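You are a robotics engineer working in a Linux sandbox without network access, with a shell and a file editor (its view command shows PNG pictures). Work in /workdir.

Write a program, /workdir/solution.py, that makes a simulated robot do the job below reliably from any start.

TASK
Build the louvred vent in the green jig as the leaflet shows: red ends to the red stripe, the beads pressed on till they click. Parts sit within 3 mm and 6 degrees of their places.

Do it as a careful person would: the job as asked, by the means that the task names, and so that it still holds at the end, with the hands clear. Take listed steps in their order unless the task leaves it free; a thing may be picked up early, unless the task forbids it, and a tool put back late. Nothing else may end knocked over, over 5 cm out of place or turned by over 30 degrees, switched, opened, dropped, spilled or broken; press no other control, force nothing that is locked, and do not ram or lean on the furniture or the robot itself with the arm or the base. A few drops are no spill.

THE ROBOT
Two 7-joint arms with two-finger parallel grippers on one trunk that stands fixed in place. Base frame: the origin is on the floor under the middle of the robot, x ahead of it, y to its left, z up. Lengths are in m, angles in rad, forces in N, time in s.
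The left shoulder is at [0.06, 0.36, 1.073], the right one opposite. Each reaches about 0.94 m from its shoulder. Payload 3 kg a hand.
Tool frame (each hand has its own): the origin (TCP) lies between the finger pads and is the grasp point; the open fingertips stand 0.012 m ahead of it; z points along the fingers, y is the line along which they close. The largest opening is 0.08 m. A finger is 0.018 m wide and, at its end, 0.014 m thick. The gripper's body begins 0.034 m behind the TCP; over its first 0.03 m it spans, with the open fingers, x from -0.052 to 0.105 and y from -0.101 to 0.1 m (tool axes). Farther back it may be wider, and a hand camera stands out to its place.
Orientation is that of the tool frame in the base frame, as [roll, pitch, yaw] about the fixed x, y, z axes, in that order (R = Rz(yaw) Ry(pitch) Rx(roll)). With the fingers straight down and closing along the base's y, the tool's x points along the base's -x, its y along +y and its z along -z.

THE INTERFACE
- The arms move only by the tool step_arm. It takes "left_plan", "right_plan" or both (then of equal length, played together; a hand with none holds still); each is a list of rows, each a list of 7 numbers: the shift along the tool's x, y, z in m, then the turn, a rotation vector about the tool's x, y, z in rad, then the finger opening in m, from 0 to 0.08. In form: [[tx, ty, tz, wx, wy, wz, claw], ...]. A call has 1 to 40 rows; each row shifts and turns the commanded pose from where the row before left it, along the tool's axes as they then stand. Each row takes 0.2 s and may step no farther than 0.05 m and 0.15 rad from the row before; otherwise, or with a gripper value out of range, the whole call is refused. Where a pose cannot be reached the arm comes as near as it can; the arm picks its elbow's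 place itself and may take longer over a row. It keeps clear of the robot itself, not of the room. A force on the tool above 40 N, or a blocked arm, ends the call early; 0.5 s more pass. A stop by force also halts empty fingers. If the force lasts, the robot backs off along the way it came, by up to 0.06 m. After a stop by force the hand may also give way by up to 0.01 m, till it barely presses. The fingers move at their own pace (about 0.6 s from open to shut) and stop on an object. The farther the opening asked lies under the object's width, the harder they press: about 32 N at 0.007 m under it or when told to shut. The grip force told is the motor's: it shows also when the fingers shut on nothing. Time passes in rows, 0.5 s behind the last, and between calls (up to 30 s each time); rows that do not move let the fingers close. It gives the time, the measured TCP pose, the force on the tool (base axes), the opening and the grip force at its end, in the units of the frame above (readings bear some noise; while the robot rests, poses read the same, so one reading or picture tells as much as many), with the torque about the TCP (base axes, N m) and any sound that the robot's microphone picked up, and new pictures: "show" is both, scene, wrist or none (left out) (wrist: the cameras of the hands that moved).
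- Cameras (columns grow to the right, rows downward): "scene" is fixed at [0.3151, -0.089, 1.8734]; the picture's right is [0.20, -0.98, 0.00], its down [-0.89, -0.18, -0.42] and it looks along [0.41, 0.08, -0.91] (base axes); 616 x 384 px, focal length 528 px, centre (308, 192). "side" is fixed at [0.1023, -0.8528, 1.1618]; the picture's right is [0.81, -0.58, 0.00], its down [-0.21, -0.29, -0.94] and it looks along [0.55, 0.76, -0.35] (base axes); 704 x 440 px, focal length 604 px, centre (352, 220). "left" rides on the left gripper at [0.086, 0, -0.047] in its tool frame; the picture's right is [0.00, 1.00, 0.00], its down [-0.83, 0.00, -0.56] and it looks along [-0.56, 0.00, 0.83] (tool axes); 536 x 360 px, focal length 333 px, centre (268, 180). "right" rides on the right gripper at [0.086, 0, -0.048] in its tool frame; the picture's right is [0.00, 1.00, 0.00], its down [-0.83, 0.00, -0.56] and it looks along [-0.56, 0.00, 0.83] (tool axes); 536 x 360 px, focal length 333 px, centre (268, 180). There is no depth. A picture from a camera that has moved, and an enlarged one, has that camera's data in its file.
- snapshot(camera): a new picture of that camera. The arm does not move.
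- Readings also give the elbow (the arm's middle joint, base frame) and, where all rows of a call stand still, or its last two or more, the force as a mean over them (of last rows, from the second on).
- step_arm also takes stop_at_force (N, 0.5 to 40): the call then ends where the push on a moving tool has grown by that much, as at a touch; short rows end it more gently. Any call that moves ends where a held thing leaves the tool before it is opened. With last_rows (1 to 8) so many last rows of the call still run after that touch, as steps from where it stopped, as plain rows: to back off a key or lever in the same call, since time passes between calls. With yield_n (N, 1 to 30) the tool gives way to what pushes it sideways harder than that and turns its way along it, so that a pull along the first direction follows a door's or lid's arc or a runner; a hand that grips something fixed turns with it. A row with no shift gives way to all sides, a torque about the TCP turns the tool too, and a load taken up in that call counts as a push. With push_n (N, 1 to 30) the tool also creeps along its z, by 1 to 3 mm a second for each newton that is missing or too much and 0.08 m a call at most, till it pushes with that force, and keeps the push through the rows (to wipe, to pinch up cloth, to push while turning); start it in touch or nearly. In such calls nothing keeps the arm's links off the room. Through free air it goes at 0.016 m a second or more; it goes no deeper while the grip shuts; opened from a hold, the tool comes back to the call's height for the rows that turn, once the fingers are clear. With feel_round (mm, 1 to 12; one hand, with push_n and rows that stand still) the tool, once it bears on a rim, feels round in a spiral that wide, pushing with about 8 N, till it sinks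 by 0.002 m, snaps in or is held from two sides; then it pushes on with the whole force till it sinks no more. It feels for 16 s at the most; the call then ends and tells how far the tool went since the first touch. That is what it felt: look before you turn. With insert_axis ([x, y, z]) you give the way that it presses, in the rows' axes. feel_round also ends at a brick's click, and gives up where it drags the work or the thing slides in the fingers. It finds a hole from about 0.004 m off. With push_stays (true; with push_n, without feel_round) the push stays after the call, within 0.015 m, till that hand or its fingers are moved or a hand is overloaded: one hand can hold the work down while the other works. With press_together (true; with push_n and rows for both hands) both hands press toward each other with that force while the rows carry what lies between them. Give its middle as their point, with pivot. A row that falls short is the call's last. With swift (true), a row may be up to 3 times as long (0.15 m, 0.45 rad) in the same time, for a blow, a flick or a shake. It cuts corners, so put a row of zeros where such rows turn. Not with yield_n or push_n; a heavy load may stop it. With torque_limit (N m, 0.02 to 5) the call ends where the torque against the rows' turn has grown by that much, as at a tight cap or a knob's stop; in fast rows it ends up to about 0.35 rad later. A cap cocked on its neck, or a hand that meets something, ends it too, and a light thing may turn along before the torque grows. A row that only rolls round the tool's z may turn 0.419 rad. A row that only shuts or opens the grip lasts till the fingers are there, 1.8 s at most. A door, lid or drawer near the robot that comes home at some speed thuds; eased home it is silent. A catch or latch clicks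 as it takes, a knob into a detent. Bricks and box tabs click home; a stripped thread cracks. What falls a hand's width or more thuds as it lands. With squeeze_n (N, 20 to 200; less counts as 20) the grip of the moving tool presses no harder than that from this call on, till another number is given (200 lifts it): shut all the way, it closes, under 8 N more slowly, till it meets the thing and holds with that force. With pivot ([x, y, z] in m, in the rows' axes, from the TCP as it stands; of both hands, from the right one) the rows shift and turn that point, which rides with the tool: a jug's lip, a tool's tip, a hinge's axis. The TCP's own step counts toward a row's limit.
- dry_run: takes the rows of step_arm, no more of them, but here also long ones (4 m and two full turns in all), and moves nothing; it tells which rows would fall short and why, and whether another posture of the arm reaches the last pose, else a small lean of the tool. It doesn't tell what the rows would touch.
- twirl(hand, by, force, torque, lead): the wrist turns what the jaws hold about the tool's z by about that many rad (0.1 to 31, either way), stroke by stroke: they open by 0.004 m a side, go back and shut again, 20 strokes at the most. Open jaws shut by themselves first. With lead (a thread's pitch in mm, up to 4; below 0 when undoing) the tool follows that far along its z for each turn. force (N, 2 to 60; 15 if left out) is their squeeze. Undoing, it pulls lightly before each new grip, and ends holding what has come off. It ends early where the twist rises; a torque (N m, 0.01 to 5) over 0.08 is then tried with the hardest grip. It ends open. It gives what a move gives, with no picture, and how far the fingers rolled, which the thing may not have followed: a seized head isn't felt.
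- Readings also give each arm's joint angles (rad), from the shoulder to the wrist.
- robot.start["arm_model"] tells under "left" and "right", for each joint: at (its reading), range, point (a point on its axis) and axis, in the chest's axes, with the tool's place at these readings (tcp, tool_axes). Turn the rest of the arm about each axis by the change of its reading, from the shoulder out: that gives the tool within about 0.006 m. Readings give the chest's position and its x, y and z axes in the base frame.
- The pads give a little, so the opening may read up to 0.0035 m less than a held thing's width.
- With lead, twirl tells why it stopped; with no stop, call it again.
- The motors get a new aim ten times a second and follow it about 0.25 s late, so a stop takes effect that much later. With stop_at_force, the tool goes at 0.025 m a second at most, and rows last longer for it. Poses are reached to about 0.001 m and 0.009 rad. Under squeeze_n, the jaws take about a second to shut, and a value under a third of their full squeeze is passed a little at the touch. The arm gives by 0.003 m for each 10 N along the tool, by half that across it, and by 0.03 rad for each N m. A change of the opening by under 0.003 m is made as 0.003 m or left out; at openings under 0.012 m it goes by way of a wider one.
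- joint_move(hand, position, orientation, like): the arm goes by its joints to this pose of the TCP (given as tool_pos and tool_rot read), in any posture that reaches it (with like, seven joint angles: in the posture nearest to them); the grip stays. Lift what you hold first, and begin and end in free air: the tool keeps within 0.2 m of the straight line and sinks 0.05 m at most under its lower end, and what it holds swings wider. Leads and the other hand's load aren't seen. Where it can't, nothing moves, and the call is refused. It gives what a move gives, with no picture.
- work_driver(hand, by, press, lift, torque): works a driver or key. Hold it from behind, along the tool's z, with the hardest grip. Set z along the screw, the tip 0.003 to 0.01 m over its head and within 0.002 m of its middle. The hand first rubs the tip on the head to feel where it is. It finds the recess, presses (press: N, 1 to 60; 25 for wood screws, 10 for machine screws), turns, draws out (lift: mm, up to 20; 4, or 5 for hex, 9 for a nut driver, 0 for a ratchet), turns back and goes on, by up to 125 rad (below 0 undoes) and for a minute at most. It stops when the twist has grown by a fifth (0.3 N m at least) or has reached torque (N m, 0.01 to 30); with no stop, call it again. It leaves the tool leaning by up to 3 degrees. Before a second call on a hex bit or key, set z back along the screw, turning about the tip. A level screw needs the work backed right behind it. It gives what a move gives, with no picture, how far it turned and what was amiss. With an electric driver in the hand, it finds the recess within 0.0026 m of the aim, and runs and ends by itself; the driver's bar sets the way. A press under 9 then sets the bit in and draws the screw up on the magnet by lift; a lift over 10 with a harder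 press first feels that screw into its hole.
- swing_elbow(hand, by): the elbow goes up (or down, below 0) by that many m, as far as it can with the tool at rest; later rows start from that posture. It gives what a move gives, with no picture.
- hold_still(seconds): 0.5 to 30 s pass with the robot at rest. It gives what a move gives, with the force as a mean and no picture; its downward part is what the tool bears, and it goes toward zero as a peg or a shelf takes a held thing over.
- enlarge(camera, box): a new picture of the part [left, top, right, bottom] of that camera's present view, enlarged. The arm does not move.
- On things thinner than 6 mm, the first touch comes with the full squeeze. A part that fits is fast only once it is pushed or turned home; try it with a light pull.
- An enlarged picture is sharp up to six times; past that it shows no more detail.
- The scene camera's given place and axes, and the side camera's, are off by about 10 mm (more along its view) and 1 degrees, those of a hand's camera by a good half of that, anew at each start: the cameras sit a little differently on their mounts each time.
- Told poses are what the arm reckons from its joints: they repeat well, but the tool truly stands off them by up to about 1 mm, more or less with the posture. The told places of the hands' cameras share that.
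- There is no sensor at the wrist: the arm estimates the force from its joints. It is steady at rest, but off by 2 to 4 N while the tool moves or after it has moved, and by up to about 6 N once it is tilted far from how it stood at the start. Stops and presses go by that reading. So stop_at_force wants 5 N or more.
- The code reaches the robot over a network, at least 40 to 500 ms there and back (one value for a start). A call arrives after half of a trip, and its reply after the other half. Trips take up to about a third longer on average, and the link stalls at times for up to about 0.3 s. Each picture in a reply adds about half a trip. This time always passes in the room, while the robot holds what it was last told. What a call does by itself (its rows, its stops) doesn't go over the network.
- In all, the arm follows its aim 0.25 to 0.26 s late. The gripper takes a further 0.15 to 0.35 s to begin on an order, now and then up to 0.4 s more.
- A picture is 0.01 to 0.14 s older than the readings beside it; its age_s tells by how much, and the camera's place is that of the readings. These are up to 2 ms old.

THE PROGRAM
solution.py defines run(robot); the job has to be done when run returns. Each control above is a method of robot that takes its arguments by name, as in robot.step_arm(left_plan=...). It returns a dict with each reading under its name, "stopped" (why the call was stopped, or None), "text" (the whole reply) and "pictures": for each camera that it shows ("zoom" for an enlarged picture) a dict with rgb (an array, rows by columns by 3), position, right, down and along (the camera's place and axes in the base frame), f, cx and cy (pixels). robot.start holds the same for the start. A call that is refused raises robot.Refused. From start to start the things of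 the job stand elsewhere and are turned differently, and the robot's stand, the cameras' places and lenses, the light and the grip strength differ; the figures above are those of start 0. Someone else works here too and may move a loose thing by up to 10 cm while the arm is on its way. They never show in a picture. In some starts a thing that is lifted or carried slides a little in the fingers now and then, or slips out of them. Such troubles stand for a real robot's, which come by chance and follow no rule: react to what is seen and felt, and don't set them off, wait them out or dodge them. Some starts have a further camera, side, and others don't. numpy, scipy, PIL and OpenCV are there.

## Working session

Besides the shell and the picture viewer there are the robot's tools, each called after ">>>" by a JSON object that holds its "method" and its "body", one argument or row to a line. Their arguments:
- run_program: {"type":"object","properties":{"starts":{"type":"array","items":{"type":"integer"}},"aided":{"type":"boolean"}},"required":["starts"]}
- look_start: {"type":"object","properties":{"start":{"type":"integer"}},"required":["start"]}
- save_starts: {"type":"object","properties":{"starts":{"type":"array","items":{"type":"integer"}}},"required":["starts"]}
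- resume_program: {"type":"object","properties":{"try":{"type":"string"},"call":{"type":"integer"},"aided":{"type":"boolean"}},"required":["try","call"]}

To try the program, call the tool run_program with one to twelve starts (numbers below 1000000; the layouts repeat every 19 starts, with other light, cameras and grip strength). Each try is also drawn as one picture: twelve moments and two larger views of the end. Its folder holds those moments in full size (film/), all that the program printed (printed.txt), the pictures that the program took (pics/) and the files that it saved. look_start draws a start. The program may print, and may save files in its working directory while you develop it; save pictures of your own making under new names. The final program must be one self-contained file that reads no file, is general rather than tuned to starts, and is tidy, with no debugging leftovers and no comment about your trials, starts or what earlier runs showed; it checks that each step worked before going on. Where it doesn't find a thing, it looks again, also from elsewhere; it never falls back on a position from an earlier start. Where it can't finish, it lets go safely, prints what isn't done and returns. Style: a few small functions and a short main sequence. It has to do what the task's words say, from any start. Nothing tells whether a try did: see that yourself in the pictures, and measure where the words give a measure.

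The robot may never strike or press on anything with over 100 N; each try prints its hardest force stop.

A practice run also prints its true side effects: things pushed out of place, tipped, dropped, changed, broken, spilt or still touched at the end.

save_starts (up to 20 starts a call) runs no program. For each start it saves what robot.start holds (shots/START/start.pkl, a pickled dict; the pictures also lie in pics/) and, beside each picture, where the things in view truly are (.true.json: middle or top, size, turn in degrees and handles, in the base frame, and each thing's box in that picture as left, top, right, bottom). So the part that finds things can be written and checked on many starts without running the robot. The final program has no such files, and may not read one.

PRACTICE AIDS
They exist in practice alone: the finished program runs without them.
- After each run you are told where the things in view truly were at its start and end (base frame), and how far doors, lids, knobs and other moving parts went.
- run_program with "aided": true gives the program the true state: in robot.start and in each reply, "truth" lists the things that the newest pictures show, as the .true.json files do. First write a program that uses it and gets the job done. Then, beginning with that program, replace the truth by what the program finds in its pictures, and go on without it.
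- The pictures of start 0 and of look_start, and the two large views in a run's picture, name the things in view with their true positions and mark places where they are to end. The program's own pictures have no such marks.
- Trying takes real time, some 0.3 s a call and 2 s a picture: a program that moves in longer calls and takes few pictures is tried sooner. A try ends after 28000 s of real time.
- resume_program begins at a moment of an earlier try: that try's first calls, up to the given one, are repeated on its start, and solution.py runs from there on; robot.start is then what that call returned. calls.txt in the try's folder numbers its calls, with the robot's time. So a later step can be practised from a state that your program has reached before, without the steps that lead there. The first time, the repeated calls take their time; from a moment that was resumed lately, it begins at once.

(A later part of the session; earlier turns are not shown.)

```bash
cd /workdir && ls -la && ls -la src dev runs && wc -l src/*.py dev/*.py
```

```text
total 80
drwxr-xr-x  8 agent agent  4096 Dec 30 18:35 .
drwxr-xr-x 22 root  root   4096 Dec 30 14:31 ..
drwxr-xr-x  2 agent agent  4096 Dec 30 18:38 dev
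-rw-r--r--  1 agent agent   453 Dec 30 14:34 mont.py
drwxr-xr-x  2 agent agent  4096 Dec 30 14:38 pics
drwxr-xr-x 12 agent agent  4096 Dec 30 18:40 runs
drwxr-xr-x 21 agent agent  4096 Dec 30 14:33 shots
-rw-r--r--  1 agent agent 33221 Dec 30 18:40 solution.py
drwxr-xr-x  2 agent agent  4096 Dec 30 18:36 src
drwxr-xr-x  3 agent agent  4096 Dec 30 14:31 start0
-rw-r--r--  1 agent agent   685 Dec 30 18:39 t.py
-rw-r--r--  1 agent agent   575 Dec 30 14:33 tools_m.py
dev:
total 32
drwxr-xr-x 2 agent agent 4096 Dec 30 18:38 .
drwxr-xr-x 8 agent agent 4096 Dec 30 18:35 ..
-rw-r--r-- 1 agent agent  272 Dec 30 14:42 D0.npy
-rw-r--r-- 1 agent agent 2211 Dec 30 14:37 base0.py
-rw-r--r-- 1 agent agent  496 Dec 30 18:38 env.py
-rw-r--r-- 1 agent agent 1638 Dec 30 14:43 ld.py
-rw-r--r-- 1 agent agent 1576 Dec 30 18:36 tail.py
-rw-r--r-- 1 agent agent  346 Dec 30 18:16 truth.py

runs:
total 48
drwxr-xr-x 12 agent agent 4096 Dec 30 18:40 .
drwxr-xr-x  8 agent agent 4096 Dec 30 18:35 ..
drwxr-xr-x  3 agent agent 4096 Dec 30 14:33 002_start16
drwxr-xr-x  4 agent agent 4096 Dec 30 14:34 003_start0
drwxr-xr-x  4 agent agent 4096 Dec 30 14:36 004_start0
drwxr-xr-x  4 agent agent 4096 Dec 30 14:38 005_start0
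drwxr-xr-x  4 agent agent 4096 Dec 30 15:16 006_start0
drwxr-xr-x  4 agent agent 4096 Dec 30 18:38 007_start0
drwxr-xr-x  4 agent agent 4096 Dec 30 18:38 007_start2
drwxr-xr-x  4 agent agent 4096 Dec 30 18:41 008_start0
drwxr-xr-x  4 agent agent 4096 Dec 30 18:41 008_start2
drwxr-xr-x  4 agent agent 4096 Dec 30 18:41 008_start3

src:
total 44
drwxr-xr-x 2 agent agent  4096 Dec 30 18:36 .
drwxr-xr-x 8 agent agent  4096 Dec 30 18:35 ..
-rw-r--r-- 1 agent agent  6559 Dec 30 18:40 a_geometry.py
-rw-r--r-- 1 agent agent 12809 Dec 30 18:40 b_vision.py
-rw-r--r-- 1 agent agent  8127 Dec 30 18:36 c_motion.py
-rw-r--r-- 1 agent agent  3748 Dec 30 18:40 d_finding.py
  178 src/a_geometry.py
  233 src/b_vision.py
  164 src/c_motion.py
   83 src/d_finding.py
   43 dev/base0.py
   11 dev/env.py
   35 dev/ld.py
   30 dev/tail.py
    8 dev/truth.py
  785 total
```

```bash
cd /workdir && cat src/a_geometry.py src/b_vision.py
```

```text
"""Builds the louvred vent in the green jig: stiles, end rails, slats, beads.

Lengths are in metres, angles in degrees unless they are part of a six-vector, poses are 4 x 4 matrices.
A part's frame has x along its length, y through its sides and z up; the jig's x points away from the stripe.
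"""
import itertools

import cv2
import numpy as np
from numpy.linalg import inv, norm
from scipy.spatial.transform import Rotation


class Trouble(Exception):
    """A step did not work."""


# ---------------------------------------------------------------- poses

def nudge(vector):
    """The pose (or poses) of a six-vector: a shift and a rotation vector."""
    vector = np.asarray(vector, float)
    pose = np.tile(np.eye(4), vector.shape[:-1] + (1, 1))
    pose[..., :3, :3] = Rotation.from_rotvec(vector[..., 3:]).as_matrix()
    pose[..., :3, 3] = vector[..., :3]
    return pose


def between(a, b):
    """The six-vector that leads from pose a to pose b, in a's axes."""
    step = inv(a) @ b
    return np.r_[step[:3, 3], Rotation.from_matrix(step[:3, :3]).as_rotvec()]


def shift(x=0.0, y=0.0, z=0.0):
    return nudge([x, y, z, 0, 0, 0])


def turn(axis, degrees):
    return nudge(np.eye(6)[3 + "xyz".index(axis)] * np.radians(degrees))


def frame(x, y, z, origin):
    pose = shift(*origin)
    pose[:3, :3] = Rotation.from_matrix(np.column_stack([x, y, z])).as_matrix()
    return pose


def apply(pose, points):
    """Points (n x 3) carried by one pose or by each of many."""
    return points @ np.swapaxes(pose[..., :3, :3], -1, -2) + pose[..., None, :3, 3]


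def unit(vector):
    return vector / norm(vector)


def heading(pose):
    return np.degrees(np.arctan2(pose[1, 0], pose[0, 0]))


def wrap(degrees):
    return (degrees + 180) % 360 - 180


DOWN = turn("y", 180)


# ---------------------------------------------------------------- the parts

SLANT = 40.0                                    # of the grooves, from the vertical
GROOVES = 0.0356 * (np.arange(6) - 2.5)         # where a slat's middle lies along the stile
DADO, DOWEL, STILE_Y = 0.134, 0.1, 0.0885


def outline(*corners):
    return list(zip(corners, corners[1:] + corners[:1]))


def rectangle(x0, x1, y0, y1, z):
    return outline((x0, y0, z), (x1, y0, z), (x1, y1, z), (x0, y1, z))


def ring(x, y, z, radius):
    return outline(*[(x + radius * np.cos(a), y + radius * np.sin(a), z) for a in np.arange(8) * np.pi / 4])


def box_edges(x, y, z):
    posts = [((a, b, -z), (a, b, z)) for a in (-x, x) for b in (-y, y)]
    return rectangle(-x, x, -y, y, z) + rectangle(-x, x, -y, y, -z) + posts


def cut_up(lines, longest=0.02):
    """Lines as short pieces (n x 2 x 3)."""
    pieces = []
    for a, b in np.array(lines, float).reshape(-1, 2, 3):
        points = np.linspace(a, b, int(norm(b - a) / longest) + 2)
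        pieces += zip(points, points[1:])
    return np.array(pieces).reshape(-1, 2, 3)


class Shape:
    """A box with marks on it. `knobs` are further boxes (middle, half size) that stand out of it."""

    def __init__(self, name, size, colour, marks=(), knobs=()):
        self.name, self.colour, self.half = name, colour, np.array(size) / 2
        self.edges = cut_up(box_edges(*self.half))
        self.pieces = np.concatenate([self.edges, cut_up(marks)])
        self.boxes = [((0, 0, 0), self.half), *knobs]


def stile_shape(name, inward):
    """A stile whose grooves face the given side; its red end is at -x."""
    face, floor, top, slope = 0.011 * inward, 0.003 * inward, 0.025, np.tan(np.radians(SLANT))
    marks = [((-0.143, -0.011, top), (-0.143, 0.011, top))]
    mouths = [(x + 0.02 * slope, 0.0057) for x in GROOVES] + [(-DADO, 0.0087), (DADO, 0.0087)]
    for x, half in mouths:
        marks += [((x - half, floor, top), (x + half, floor, top))]
        marks += [((x + s, face, top), (x + s, floor, top)) for s in (-half, half)]
    for x, side in itertools.product(GROOVES, (-0.0045, 0.0045)):
        marks += [((x + side - 0.02 * slope, face, -0.015), (x + side + 0.016 * slope, face, 0.021))]
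    for x, side in itertools.product((-DADO, DADO), (-0.0087, 0.0087)):
        marks += [((x + side, face, -top), (x + side, face, top))]
    dowels = [((x, -0.004 * inward, 0.0295), (0.003, 0.003, 0.0045)) for x in (-DOWEL, DOWEL)]
    return Shape(name, (0.3, 0.022, 0.05), "wood", marks, dowels)


def jig_shape():
    marks = rectangle(-0.151, 0.151, -0.1, 0.1, 0.008) + rectangle(-0.121, 0.121, -0.076, 0.076, 0.008)
    marks += rectangle(-0.165, -0.154, -0.1, 0.1, 0.0085)
    for x, y in itertools.product((-0.1, 0.1), (-0.05, 0.05)):
        marks += ring(x, y, 0.0084, 0.0037)
    return Shape("jig", (0.335, 0.233, 0.016), "green and red", marks)


JIG = jig_shape()
NEAR_STILE, FAR_STILE = stile_shape("near stile", 1), stile_shape("far stile", -1)
RAIL = Shape("end rail", (0.169, 0.016, 0.05), "wood")
SLAT = Shape("slat", (0.167, 0.006, 0.047), "white")
BEAD = Shape("bead", (0.3, 0.032, 0.013), "wood", ring(-DOWEL, 0, 0.0065, 0.0035) + ring(DOWEL, 0, 0.0065, 0.0035))
FINGERTIPS = Shape("fingertips", (0, 0, 0), "white", [
    line for y in (-0.0522, 0.0522) for line in (
        *(((0.009, y + s, z), (0.009, y + s, z + 0.004)) for s in (-0.0025, 0.0025) for z in (-0.004, 0, 0.004)),
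        *(((0.009, y + s, 0.0106), (0.009, y + s + 0.002, 0.0106)) for s in (-0.002, 0)))])


class Thing:
    """A part, or the jig, at its present pose."""

    def __init__(self, shape, pose):
        self.shape, self.pose, self.built_in = shape, pose, False

    def boxes(self):
        return [(self.pose @ shift(*middle), half) for middle, half in self.shape.boxes]


def in_boxes(points, boxes):
    """Points in the frame of each box, and the boxes' half sizes."""
    poses, halves = (np.array(column) for column in zip(*boxes))
    return apply(inv(poses), points), halves[:, None]


def clearance(points, boxes):
    """The least distance of any point from any box; below zero inside."""
    local, halves = in_boxes(points, boxes)
    outside = np.abs(local) - halves
    return (norm(np.maximum(outside, 0), axis=2) + np.minimum(outside.max(axis=2), 0)).min()


def hidden(eye, points, boxes):
    """Which points lie behind one of the boxes."""
    local, halves = in_boxes(np.vstack([eye, points]), boxes)
    start, halves = local[:, :1], halves - 0.0003
    way = local[:, 1:] - start + 1e-12
    a, b = (-halves - start) / way, (halves - start) / way
    enter, leave = np.minimum(a, b).max(axis=2), np.maximum(a, b).min(axis=2)
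    return ((enter < leave) & (enter < 1) & (enter > 0)).any(axis=0)


# ---------------------------------------------------------------- pictures

CONTRAST = np.array([[0.33, 0.33, 0.33], [1.5, -1.5, 0], [0, 0.7, -0.7]], np.float32)   # light and two hues
FIXED = 1e-7
STEADY = np.array([0.0007] * 3 + [0.002] * 3)       # how far a hand's camera may be from its told pose


def ramp(value, low, high):
    return np.clip((value - low) / (high - low), 0, 1)


class Camera:
    """What is learnt about a camera: its offset on the mount, and the table's hue in its pictures."""

    def __init__(self):
        self.mount, self.table_hue = np.zeros(6), None


class View:
    """A picture and where it was taken. `blockers` are the robot's boxes at that time."""

    def __init__(self, picture, camera, blockers):
        self.camera, self.blockers, self.offset = camera, blockers, np.zeros(6)
        self.told = frame(*(picture[key] for key in ("right", "down", "along", "position")))
        self.f, self.centre = picture["f"], np.array([picture["cx"], picture["cy"]]) - 0.5
        rgb = picture["rgb"].astype(np.float32)
        self.size = np.array(rgb.shape[1::-1])
        self.tones = cv2.GaussianBlur(rgb, (0, 0), 0.5) @ CONTRAST.T
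        self.hue = -np.diff(np.log(cv2.GaussianBlur(rgb, (0, 0), 0.8) + 4), axis=2)
        self.maps = {}

    @property
    def pose(self):
        return self.told @ nudge(self.camera.mount + self.offset)

    def project(self, points):
        local = (points - self.pose[:3, 3]) @ self.pose[:3, :3]
        return self.centre + self.f * local[..., :2] / np.maximum(local[..., 2:], 1e-3)

    def rays(self, pixels):
        return np.c_[(pixels - self.centre) / self.f, np.ones(len(pixels))] @ self.pose[:3, :3].T

    def inside(self, pixels, border=0):
        return ((pixels >= border) & (pixels <= self.size - 1 - border)).all(axis=-1)

    def sample(self, image, pixels):
        column, row = np.clip(np.rint(pixels), 0, self.size - 1).astype(int).T
        return np.swapaxes(image[row, column], 0, 1) if pixels.ndim == 3 else image[row, column]

    def colour(self, name):
        """For each pixel, how well it matches a colour."""
        a, b = np.moveaxis(self.hue - self.camera.table_hue, 2, 0)
        red = ramp(a - b, 0.3, 0.55)
        return {"wood": ramp(a, 0.14, 0.28), "red": red, "green and red": ramp(-a, 0.15, 0.27) + red,
                "white": ramp(-a - b, 0.08, 0.22) * ramp(a, -0.32, -0.22)}[name]

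    def evidence(self, name):
        """For each pixel: whether it is in plain view, its match with a colour, and the edge tensor there."""
        if name not in self.maps:
            light = cv2.GaussianBlur(self.tones[..., :1], (0, 0), 3)[..., None] + 25
            du, dv = (cv2.Sobel(self.tones, -1, *way) / (8 * light) for way in ((1, 0), (0, 1)))
            tensor = np.dstack([(p * q).sum(axis=2) for p, q in ((du, du), (du, dv), (dv, dv))])
            plain = np.ones(self.size[::-1], np.uint8)
            for pose, half in self.blockers:
                corners = apply(inv(self.pose) @ pose, cut_up(box_edges(*half)).reshape(-1, 3))
                corners = corners[corners[:, 2] > 0.02]
                if len(corners):
                    pixels = self.centre + self.f * corners[:, :2] / corners[:, 2:]
                    cv2.fillConvexPoly(plain, cv2.convexHull(pixels.astype(np.int32)), 0)
            plain[[0, -1]] = plain[:, [0, -1]] = 0
            self.maps[name] = np.dstack([plain, self.colour(name), cv2.GaussianBlur(tensor, (0, 0), 1.2)])
        return self.maps[name]


# ---------------------------------------------------------------- fitting shapes to pictures

def likeness(shape, poses, views):
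    """For each pose, from 0 to 1: the shape's colour fills it and ends at its edges, which are sharp."""
    ends, inner = shape.edges.reshape(-1, 3), shape.edges.mean(axis=1) * (1 - 0.0015 / shape.half)
    total, count = np.zeros(len(poses)), np.zeros(len(poses))
    for view in views:
        evidence = view.evidence(shape.colour)
        pixels = view.project(apply(poses, ends))
        middle, along = (pixels[:, 1::2] + pixels[:, ::2]) / 2, pixels[:, 1::2] - pixels[:, ::2]
        normal = along[..., ::-1] * (1, -1) / (norm(along, axis=2, keepdims=True) + 1e-6)
        (u, v), (plain, _, uu, uv, vv) = np.moveaxis(normal, 2, 0), np.moveaxis(view.sample(evidence, middle), 2, 0)
        sharp = np.tanh(np.sqrt(np.abs(uu * u * u + 2 * uv * u * v + vv * v * v)) / 0.06)
        within, one, two = (view.sample(evidence[..., 1], at)
                            for at in (view.project(apply(poses, inner)), middle + 4 * normal, middle - 4 * normal))
        total += (plain * (within * (0.4 + 0.3 * sharp) + 0.3 * np.abs(one - two))).sum(axis=1)
        count += plain.sum(axis=1)
    return total / (count + 0.1 * len(inner))


def slack(thing, normal, metres, degrees, firm=(0.0005, 0.15)):
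    """How far a thing may be from its pose when it can slide and turn in the plane with this normal."""
    bound = np.abs(normal @ thing.pose[:3, :3]) > 0.7
    return np.r_[np.where(bound, firm[0], metres), np.radians(np.where(bound, degrees, firm[1]))]


def search(thing, views, spread):
    """Moves a thing to the pose nearby that looks most like it."""
    random = np.random.default_rng(0)
    for scale, count in ((1, 1500), (0.5, 500), (0.3, 300), (0.2, 300), (0.1, 300), (0.05, 300)):
        steps = np.vstack([np.zeros(6), random.normal(size=(count, 6)) * spread * scale])
        poses = thing.pose @ nudge(steps)
        thing.pose = poses[likeness(thing.shape, poses, views).argmax()]


def seen_edges(view, thing, boxes, reach):
    """The thing's pieces in plain view: index, normal in the picture, offset of the edge found there, its weight."""
    points = apply(thing.pose, thing.shape.pieces.reshape(-1, 3)).reshape(-1, 2, 3)
    points = np.stack([0.8 * points[:, 0] + 0.2 * points[:, 1], 0.2 * points[:, 0] + 0.8 * points[:, 1]], axis=1)
    pixels = view.project(points)
    covered = hidden(view.pose[:3, 3], points.reshape(-1, 3), boxes).reshape(-1, 2).any(axis=1)
    length = norm(pixels[:, 1] - pixels[:, 0], axis=1)
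    index = np.flatnonzero(view.inside(pixels, 4).all(axis=1) & ~covered & (length > 1.2))
    if not len(index):
        return index, np.zeros((0, 2)), np.zeros(0), np.zeros(0)
    pixels, length = pixels[index], length[index]
    along = (pixels[:, 1] - pixels[:, 0]) / length[:, None]
    normal = along[:, ::-1] * (1, -1)
    offsets = np.arange(-reach - 1, reach + 1.1, 0.5)
    grid = np.linspace(pixels[:, 0], pixels[:, 1], 9, axis=1)[:, :, None] + offsets[:, None] * normal[:, None, None]
    grid = grid.reshape(len(index), -1, 2).astype(np.float32)
    profile = cv2.remap(view.tones, grid, None, cv2.INTER_CUBIC, borderMode=cv2.BORDER_REPLICATE)
    profile = profile.reshape(len(index), 9, -1, 3).mean(axis=1)
    slope = norm(profile[:, 2:] - profile[:, :-2], axis=2) / (profile[..., 0].mean(axis=1, keepdims=True) + 25)
    before, here, after, offsets = slope[:, :-2], slope[:, 1:-1], slope[:, 2:], offsets[2:-2]
    peaks = here * (here >= before) * (here > after)
    best = (np.arange(len(index)), (np.sqrt(peaks) * np.exp(-(offsets / reach) ** 2)).argmax(axis=1))
    bend = np.minimum(before[best] - 2 * here[best] + after[best], -1e-6)
    found = offsets[best[1]] + np.clip(0.25 * (before[best] - after[best]) / bend, -0.25, 0.25)
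    apart = pixels.mean(axis=1)[:, None] - pixels.mean(axis=1)
    beside = (np.abs((apart * normal).sum(axis=2)) < 3) & (np.abs((apart * along).sum(axis=2)) < 0.8 * length)
    crowded = (beside & (np.abs(normal @ normal.T) > 0.9)).sum(axis=0) > 1
    return index, normal, found, ramp(peaks[best], 0.012, 0.05) * np.where(crowded, 0.3, 1)


def edge_equations(view, thing, boxes, reach):
    """The offsets of a thing's edges, their weights, and how they change with the thing's and the camera's pose."""
    index, normal, found, weight = seen_edges(view, thing, boxes, reach)
    middles, relative = thing.shape.pieces[index].mean(axis=1), inv(view.pose) @ thing.pose
    local = apply(relative, middles)
    depth = local[:, 2:]
    by_point = view.f / depth * np.c_[normal, -(normal * local[:, :2]).sum(axis=1, keepdims=True) / depth]
    own = by_point @ relative[:3, :3]
    noise = np.hypot(0.25 * reach, 0.0003 * view.f / depth[:, 0])
    weight = weight / (noise ** 2 * (1 + (found / noise) ** 2))
    return found, weight, np.c_[own, np.cross(middles, own)], -np.c_[by_point, np.cross(local, by_point)]


def fit(views, free, known=(), others=(), wobble=STEADY, mount=None, reaches=(6, 5, 4, 3, 2, 2, 2)):
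    """Lays edges onto the pictures by moving the `free` things (thing: slack), the views and the cameras' mounts.

    The edges of `known` things count but stay where they are; `others` only hide what is behind them.
    """
    cameras = [] if mount is None else [views[0].camera]
    columns = {item: slice(6 * i, 6 * i + 6) for i, item in enumerate([*free, *views, *cameras])}
    spreads = [*free.values()] + [wobble] * len(views) + [mount] * len(cameras)
    stiffness = 1 / np.concatenate([np.ones(6) * spread for spread in spreads]) ** 2
    state = np.concatenate([np.zeros(6 * len(free)), *(view.offset for view in views), np.zeros(6 * len(cameras))])
    for reach in reaches:
        matrix, pull = np.diag(stiffness), -stiffness * state
        boxes = [box for thing in {*free, *known, *others} for box in thing.boxes()]
        for view, thing in itertools.product(views, [*free, *(thing for thing in known if thing not in free)]):
            found, weight, by_thing, by_camera = edge_equations(view, thing, boxes + view.blockers, reach)
            rows = np.zeros((len(found), len(state)))
            for item in [view, *cameras]:
                rows[:, columns[item]] = by_camera
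            if thing in free:
                rows[:, columns[thing]] = by_thing
            matrix += rows.T @ (rows * weight[:, None])
            pull += rows.T @ (found * weight)
        change = np.linalg.solve(matrix, pull)
        state += change
        for thing in free:
            thing.pose = thing.pose @ nudge(change[columns[thing]])
        for view in views:
            view.offset = view.offset + change[columns[view]]
        for camera in cameras:
            camera.mount = camera.mount + change[columns[camera]]


def support(thing, views, others=(), marks=False):
    """The share of a thing's visible edges (or marks) that the pictures bear out."""
    boxes, met, count = [box for each in {thing, *others} for box in each.boxes()], 0, 0
    for view in views:
        index, _, found, weight = seen_edges(view, thing, boxes + view.blockers, 3)
        chosen = (index >= len(thing.shape.edges)) == marks
        met, count = met + ((np.abs(found) < 1) & (weight > 0.2))[chosen].sum(), count + chosen.sum()
    return met / (count + 4)


def locate(thing, views, spread, others=()):
    """Fits a thing where it is expected and where a search leads, and keeps the better. Returns the support."""
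    expected, results = thing.pose, []
    for wide in (False, True):
        thing.pose = expected
        if wide:
            search(thing, views, spread)
        fit(views, {thing: spread}, others=others, wobble=FIXED)
        results.append((support(thing, views, others), thing.pose))
        if results[0][0] > 0.75 and likeness(thing.shape, thing.pose[None], views)[0] > 0.55:
            break
    score, thing.pose = max(results, key=lambda result: result[0])
    return score


def spot_jig(view):
    """The jig's rough pose: a green rectangle of its proportions with red at one end. None if there is none."""
    a, b = np.moveaxis(view.hue, 2, 0)
    red = a - b > 0.55
    mask = cv2.morphologyEx(((b - a > 0.24) | red).astype(np.uint8), cv2.MORPH_CLOSE, np.ones((3, 3)))
    mask = cv2.morphologyEx(mask, cv2.MORPH_OPEN, np.ones((5, 5)))

    def level(pixels):
        rays = view.rays(pixels)
        return (rays[:, :2] / np.maximum(-rays[:, 2:], 0.05)).astype(np.float32)

    for contour in sorted(cv2.findContours(mask, cv2.RETR_EXTERNAL, cv2.CHAIN_APPROX_NONE)[0], key=len, reverse=True):
        stripe = np.argwhere(red & (cv2.drawContours(0 * mask, [contour], 0, 1, -1) > 0))[:, ::-1]
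        border = level(contour[:, 0])
        middle, sides, angle = cv2.minAreaRect(border)
        if len(stripe) < 12 or min(sides) == 0 or cv2.contourArea(border) < 0.8 * np.prod(sides):
            continue
        if abs(min(sides) / max(sides) - JIG.half[1] / JIG.half[0]) < 0.08:
            depth = np.sqrt(4 * JIG.half[0] * JIG.half[1] / np.prod(sides))
            pose = shift(*view.pose[:3, 3] + depth * np.r_[middle, -1]) @ turn("z", angle + 90 * (sides[0] < sides[1]))
            return pose @ turn("z", 180 * ((np.median(level(stripe), axis=0) - middle) @ pose[:2, 0] > 0))
    return None
```

```bash
cd /workdir && cat src/c_motion.py src/d_finding.py dev/tail.py dev/env.py dev/truth.py; tail -40 solution.py
```

```text
# ---------------------------------------------------------------- the hands

WIDE = 0.08
FULL_STRETCH = 0.714        # from the shoulder to the wrist, with the elbow still a little bent
LENS = shift(0.086, 0, -0.047) @ turn("y", -34.2)       # z is the hand camera's line of sight
BODY = [((-0.021, 0.021), (-0.094, 0.094), (-0.11, -0.034)), ((-0.023, 0.023), (-0.101, 0.101), (-0.11, -0.044)),
        ((-0.052, -0.02), (-0.018, 0.018), (-0.086, -0.047)), ((0.07, 0.108), (-0.015, 0.015), (-0.086, -0.046)),
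        ((-0.055, 0.055), (-0.055, 0.055), (-0.3, -0.11))]
FINGER = [(0.009, 0.0145, (-0.006, 0.012)), (0.0105, 0.02, (-0.014, -0.006)), (0.0105, 0.026, (-0.034, -0.014))]


def hand_boxes(pose, opening, body=True):
    fingers = [((-wide, wide), (side * opening / 2, side * (opening / 2 + thick)), span)
               for wide, thick, span in FINGER for side in (-1, 1)]
    return [(pose @ shift(*limits.mean(axis=1)), np.ptp(limits, axis=1) / 2)
            for limits in np.array(fingers + BODY * body)]


def skin(boxes, spacing=0.006):
    """Points along the edges of boxes."""
    return np.vstack([apply(pose, cut_up(box_edges(*half), spacing)[:, 0]) for pose, half in boxes])


def viewing(target, distance, yaw, lean):
    """The tool pose whose camera looks at a point; with lean 34 it looks straight down."""
    return shift(*target) @ turn("z", yaw) @ turn("y", lean) @ DOWN @ turn("y", -34.2) @ shift(z=-distance) @ inv(LENS)


class Hand:
    def __init__(self, cell, name):
        self.cell, self.name, self.side = cell, name, 1 if name == "left" else -1
        start = cell.robot.start
        self.shoulder = np.add(start["chest position"], start["arm_model"][name]["point"][0])
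        self.camera, self.aim, self.opening = Camera(), self.pose, WIDE
        self.load, self.grip = None, None

    def reading(self, key):
        return np.array(self.cell.reply[f"{self.name}_{key}"])

    @property
    def pose(self):
        pose = shift(*self.reading("tool_pos"))
        pose[:3, :3] = Rotation.from_euler("xyz", self.reading("tool_rot")).as_matrix()
        return pose

    def boxes(self, body=True):
        return hand_boxes(self.pose, self.reading("finger_gap"), body)

    def wrist(self, pose):
        """The stretch of the arm at a tool pose, and how far the last joint is from the middle of its range."""
        x, y, z = apply(inv(pose), self.shoulder[None])[0]
        return np.hypot(np.hypot(x, y) - 0.088, z + 0.207), wrap(np.degrees(np.arctan2(y, x)) + 45 * self.side)

    def reaches(self, pose):
        stretch, twist = self.wrist(pose)
        return stretch <= FULL_STRETCH and abs(twist) < 155

    def drawn_in(self, pose, stretch=FULL_STRETCH + 0.003):
        """The pose, moved towards the shoulder till the arm reaches it."""
        while self.wrist(pose)[0] > stretch:
            pose = shift(*0.003 * unit(self.shoulder[:2] - pose[:2, 3])) @ pose
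        return pose

    def path(self, start, end, pace):
        """Poses along a straight line, turning the way that the wrist allows."""
        def split(pose):
            axis = np.cross((0, 0, -1), pose[:3, 2])
            tilt = np.r_[0, 0, 0, axis / (norm(axis) + 1e-12) * np.arccos(np.clip(-pose[2, 2], -1, 1))]
            yaw = heading(nudge(-tilt) @ pose @ DOWN)
            away = pose[:2, 3] - self.shoulder[:2]
            expected = np.degrees(np.arctan2(away[1], away[0])) + self.wrist(pose)[1] - 45 * self.side
            return np.r_[pose[:3, 3], tilt[3:], np.radians(expected + wrap(yaw - expected))]

        a, b = split(start), split(end)
        count = int(max(norm((b - a)[:3]) / pace, norm((b - a)[3:]) / min(0.12, 8 * pace))) + 1
        return [self.drawn_in(shift(*v[:3]) @ nudge([0, 0, 0, *v[3:6]]) @ turn("z", np.degrees(v[6])) @ DOWN)
                for v in np.linspace(a, b, count + 1)[1:]]

    def play(self, *targets, opening=None, pace=0.04, rest=0, **options):
        """Goes through the targets. Tells whether something stopped the hand."""
        self.opening = self.opening if opening is None else opening
        poses = [self.aim]
        for target in targets:
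            poses += self.path(poses[-1], target, pace)
        rows = [[*between(a, b).tolist(), float(self.opening)] for a, b in zip(poses, poses[1:] + poses[-1:] * rest)]
        for first in range(0, len(rows), 40):
            reply = self.cell.call("step_arm", **{f"{self.name}_plan": rows[first:first + 40]}, **options)
            if reply["stopped"] or "out of reach" in reply["text"]:
                self.aim = self.pose
                return True
        self.aim = poses[-1]
        return False

    def move(self, *targets, **options):
        """Goes through free air to the last target and comes to rest there."""
        for _ in range(3):
            self.play(*targets, rest=2, **options)
            if self.cell.reply["stopped"]:
                raise Trouble(f"the {self.name} hand was stopped: {self.cell.reply['stopped']}")
            error = between(self.pose, self.drawn_in(targets[-1]))
            if np.abs(error[:3]).max() < 0.0012 and np.abs(error[3:]).max() < 0.009:
                return
            self.aim, targets = self.pose, targets[-1:]
        if norm(error[:3]) > 0.003 or norm(error[3:]) > 0.03:
            raise Trouble(f"the {self.name} hand falls short")

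    def travel(self, target, **options):
        """Goes to the target above everything on the table."""
        def raised(pose):
            boxes = hand_boxes(pose, self.opening)
            if self.load:
                boxes += [(pose @ self.grip, self.load.shape.half)]
            return shift(z=max(0, self.cell.table + 0.09 - skin(boxes, 1)[:, 2].min())) @ pose

        across = [raised(pose) for pose in [self.aim] + self.path(self.aim, target, 0.1)]
        height = max(pose[2, 3] for pose in across[1:])
        ends = [shift(z=height - pose[2, 3]) @ pose if pose[2, 3] < height else pose for pose in (self.aim, target)]
        self.move(*ends, target, **options)

    def park(self):
        self.travel(shift(0.38, 0.34 * self.side, self.cell.table + 0.28) @ DOWN)

    def look(self, points=None):
        """A picture from this hand, enlarged to the given points."""
        blockers = self.boxes(body=False) + self.cell.other(self).boxes()
        return self.cell.picture(self.name, self.camera, blockers, self.pose @ LENS @ turn("z", 90), points)


class Cell:
    """The robot and what it knows of the table."""

    def __init__(self, robot):
        self.robot, self.reply = robot, robot.start
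        self.hands = self.left, self.right = Hand(self, "left"), Hand(self, "right")
        self.jig, self.parts, self.overhead = None, [], Camera()
        self.table = min(hand.pose[2, 3] for hand in self.hands) - 0.25

    def other(self, hand):
        return self.right if hand is self.left else self.left

    def things(self, but=None):
        return [thing for thing in [self.jig, *self.parts] if thing is not but]

    def call(self, control, **arguments):
        self.reply = getattr(self.robot, control)(**arguments)
        for hand in self.hands:
            if hand.load:
                hand.load.pose = hand.pose @ hand.grip
        return self.reply

    def picture(self, name, camera, blockers, pose=None, points=None):
        whole = self.robot.start["pictures"][name]
        size = np.array(whole["rgb"].shape[1::-1])
        if points is not None:
            local = apply(inv(pose @ nudge(camera.mount)), points)
            pixels = np.clip(size / 2 + whole["f"] * local[:, :2] / np.maximum(local[:, 2:], 0.01), 0, size)
            half = size * np.clip((np.ptp(pixels, axis=0) / size).max() / 2 + 0.03, 0.15, 0.5)
            middle = np.clip((pixels.min(axis=0) + pixels.max(axis=0)) / 2, half, size - half)
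            if half[0] < 0.45 * size[0]:
                box = np.r_[middle - half, middle + half].round().astype(int).tolist()
                return View(self.robot.enlarge(camera=name, box=box)["pictures"]["zoom"], camera, blockers)
        return View(self.robot.snapshot(camera=name)["pictures"][name], camera, blockers)


# ---------------------------------------------------------------- finding things

UP = np.array([0.0, 0.0, 1.0])
LOOSE = np.array([0.03] * 3 + [0.05] * 3)


def learn_hue(view, jig):
    """Takes the table's hue from round the jig."""
    points = cut_up(rectangle(-0.2, 0.2, -0.15, 0.15, -0.008), 0.005)[:, 0]
    pixels = view.project(apply(jig.pose, points))
    view.camera.table_hue = np.median(view.sample(view.hue, pixels[view.inside(pixels)]), axis=0)


def red_end_back(thing, views, spot):
    """Turns a thing round if its red spot is at the other end."""
    points = apply(thing.pose, np.array([spot, np.multiply(spot, (-1, -1, 1))]))
    redness = np.zeros(2)
    for view in views:
        pixels = view.project(points)
        redness += view.inside(pixels) * (view.sample(cv2.blur(view.colour("red"), (3, 3)), pixels) - 0.3)
    if redness[1] > redness[0]:
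        thing.pose = thing.pose @ turn("z", 180)


def find_jig(cell):
    """Spots the jig from above, or else from the hands."""
    for hand in cell.hands:
        hand.park()
    pose = spot_jig(cell.picture("scene", cell.overhead, []))
    for ahead, hand in itertools.product((0.5, 0.62), cell.hands):
        if pose is None:
            hand.travel(shift(ahead, 0.1 * hand.side, cell.table + 0.38) @ DOWN)
            pose = spot_jig(hand.look())
            hand.park()
    if pose is None:
        raise Trouble("the jig is not in sight")
    cell.jig, cell.table = Thing(JIG, pose @ shift(z=-0.008)), pose[2, 3] - 0.016


def calibrate(cell, hand):
    """Looks at the jig from all round, to learn its pose and how the camera sits on the hand."""
    jig, views = cell.jig, []
    for yaw, lean, distance in ((0, 15, 0.4), (25, 0, 0.33), (-10, -15, 0.3), (-70, 25, 0.33), (-130, 10, 0.33),
                                (-90, -10, 0.3)):
        hand.travel(hand.drawn_in(viewing(jig.pose[:3, 3], distance, yaw * hand.side, lean), 0.7))
        view = hand.look()
        seen = Thing(JIG, jig.pose)
        if not views:
            spotted = spot_jig(view)
            seen.pose = jig.pose if spotted is None else spotted @ shift(z=-0.008)
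            learn_hue(view, seen)
        locate(seen, [view], slack(seen, UP, 0.005, 0.7, (0.004, 0.4)) * (2 if len(views) < 2 else 1))
        if support(seen, [view], marks=True) < 0.6:
            continue
        if views:
            seen.pose = seen.pose @ turn("z", 180 * (seen.pose[:3, 0] @ jig.pose[:3, 0] < 0))
        else:
            red_end_back(seen, [view], (-0.1595, 0, 0.008))
            jig.pose = shift(*seen.pose[:3, 3]) @ turn("z", heading(seen.pose))
        view.offset = between(view.pose, jig.pose @ inv(seen.pose) @ view.pose)
        views.append(view)
        fit(views, {jig: slack(jig, UP, 0.03, 3, (0.03, 1e-4))}, mount=[0.006] * 3 + [0.01] * 3, reaches=(3, 2, 2))
    if len(views) < 4:
        raise Trouble(f"the {hand.name} camera does not see the jig well")
    print(' bundle', fmt(jig.pose), f6(hand.camera.mount)) #DEV
    view.blockers, view.offset, tips = [], np.zeros(6), Thing(FINGERTIPS, hand.pose)
    fit([view], {tips: [FIXED] * 3 + [0.004] * 3}, wobble=FIXED, mount=[0.004] * 3 + [FIXED] * 3, reaches=(9, 6, 4, 3, 2))
    print(' tips', f6(hand.camera.mount), support(tips, [view], marks=True)) #DEV
    cell.table = jig.pose[2, 3] - JIG.half[2]
    return views, view, hand.pose


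def survey(cell, hand, shifted=0.0):
    """Pictures of this hand's half of the table."""
    views = []
    for aside, yaw in ((0.12, -15), (0.42, 0)):
        target = cell.jig.pose[:3, 3] + (0.06 + shifted, aside * hand.side, 0)
        hand.travel(hand.drawn_in(viewing(target, 0.42, yaw * hand.side, 15), 0.7))
        views.append(hand.look())
    hand.park()
    return views


# ======== dev
import pickle, time, sys
np.set_printoptions(precision=4,suppress=True,linewidth=200)
_vi=View.__init__
def _vinit(self,picture,camera,blockers):
    _vi(self,picture,camera,blockers); self.rgb=picture['rgb']; self.picture=picture
View.__init__=_vinit
def overlay(view,things,others=(),scale=2):
    im=cv2.resize(view.rgb,None,fx=scale,fy=scale,interpolation=cv2.INTER_CUBIC)
    boxes=[b for t in {*things,*others} for b in t.boxes()]+view.blockers
    for t in things:
        idx,n,f,w=seen_edges(view,t,boxes,3)
        px=view.project(apply(t.pose,t.shape.pieces[idx].reshape(-1,3)).reshape(-1,2,3))
        for p,ff,ww in zip(px,f,w):
            a=p[0]*0.75+p[1]*0.25;b=p[0]*0.25+p[1]*0.75
            c=(0,255,255) if abs(ff)<1.0 and ww>0.2 else (255,0,255) if ww>0.2 else (60,60,255)
            cv2.line(im,tuple((((a+.5)*scale-.5)*16).astype(int).tolist()),tuple((((b+.5)*scale-.5)*16).astype(int).tolist()),c,1,cv2.LINE_AA,4)
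    return im
def pack(v): return dict(picture=v.picture,mount=v.camera.mount,hue=v.camera.table_hue,blockers=v.blockers,offset=v.offset,cam=id(v.camera))
def unpack(ds):
    cams={};out=[]
    for d in ds:
        c=cams.setdefault(d['cam'],Camera()); c.mount=d['mount'];c.table_hue=d['hue']
        v=View(d['picture'],c,d['blockers']); v.offset=d['offset']; out.append(v)
    return out
def fmt(T):
    e=Rotation.from_matrix(T[:3,:3]).as_euler('xyz',degrees=True)
    return '[%.1f %.1f %.1f | %.2f %.2f %.2f]'%(*T[:3,3]*1000,*e)
def f6(v): return '[%.2f %.2f %.2f | %.2f %.2f %.2f]'%(*v[:3]*1000,*np.degrees(v[3:]))
import glob,json,sys
sys.path.insert(0,'/workdir')
exec(''.join(open(f).read() for f in sorted(glob.glob('/workdir/src/*.py')))+open('/workdir/dev/tail.py').read())
from PIL import Image
from mont import mont
from dev.truth import *
def load_pic(f):
    d=json.load(open(f[:-4]+'.json')); d['rgb']=np.array(Image.open(f).convert('RGB')); return d
def own_fingers(p,g=0.08):
    T=frame(*(p[k] for k in ("right","down","along","position")))@inv(LENS@turn('z',90))
    return hand_boxes(T,g,False)
import json,glob,pickle,numpy as np
def truth(s):
    seen={}
    for f in glob.glob(f'/workdir/shots/{s%19}/pics/*.true.json'):
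        for t in json.load(open(f))['things']:
            seen[(t['name'],tuple(t['centre']))]=t
    return list(seen.values())
def jig_y(s): return min(t['centre'][1] for t in truth(s) if 'slat' in t['name'])-0.225
    return views


# ======== dev
import pickle, time, sys
np.set_printoptions(precision=4,suppress=True,linewidth=200)
_vi=View.__init__
def _vinit(self,picture,camera,blockers):
    _vi(self,picture,camera,blockers); self.rgb=picture['rgb']; self.picture=picture
View.__init__=_vinit
def overlay(view,things,others=(),scale=2):
    im=cv2.resize(view.rgb,None,fx=scale,fy=scale,interpolation=cv2.INTER_CUBIC)
    boxes=[b for t in {*things,*others} for b in t.boxes()]+view.blockers
    for t in things:
        idx,n,f,w=seen_edges(view,t,boxes,3)
        px=view.project(apply(t.pose,t.shape.pieces[idx].reshape(-1,3)).reshape(-1,2,3))
        for p,ff,ww in zip(px,f,w):
            a=p[0]*0.75+p[1]*0.25;b=p[0]*0.25+p[1]*0.75
            c=(0,255,255) if abs(ff)<1.0 and ww>0.2 else (255,0,255) if ww>0.2 else (60,60,255)
            cv2.line(im,tuple((((a+.5)*scale-.5)*16).astype(int).tolist()),tuple((((b+.5)*scale-.5)*16).astype(int).tolist()),c,1,cv2.LINE_AA,4)
    return im
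def pack(v): return dict(picture=v.picture,mount=v.camera.mount,hue=v.camera.table_hue,blockers=v.blockers,offset=v.offset,cam=id(v.camera))
def unpack(ds):
    cams={};out=[]
    for d in ds:
        c=cams.setdefault(d['cam'],Camera()); c.mount=d['mount'];c.table_hue=d['hue']
        v=View(d['picture'],c,d['blockers']); v.offset=d['offset']; out.append(v)
    return out
def fmt(T):
    e=Rotation.from_matrix(T[:3,:3]).as_euler('xyz',degrees=True)
    return '[%.1f %.1f %.1f | %.2f %.2f %.2f]'%(*T[:3,3]*1000,*e)
def f6(v): return '[%.2f %.2f %.2f | %.2f %.2f %.2f]'%(*v[:3]*1000,*np.degrees(v[3:]))
def run(robot):
    cell=Cell(robot); out={}
    find_jig(cell); print('jig',fmt(cell.jig.pose))
    for hand in cell.hands:
        V,v,T=calibrate(cell,hand); print(hand.name,len(V),hand.camera.table_hue.round(2))
        S=survey(cell,hand)
        out[hand.name]=dict(cal=[pack(v) for v in V],sur=[pack(v) for v in S],jig=cell.jig.pose,tip=pack(v),T=T)
    pickle.dump(out,open('survey.pkl','wb'))
```

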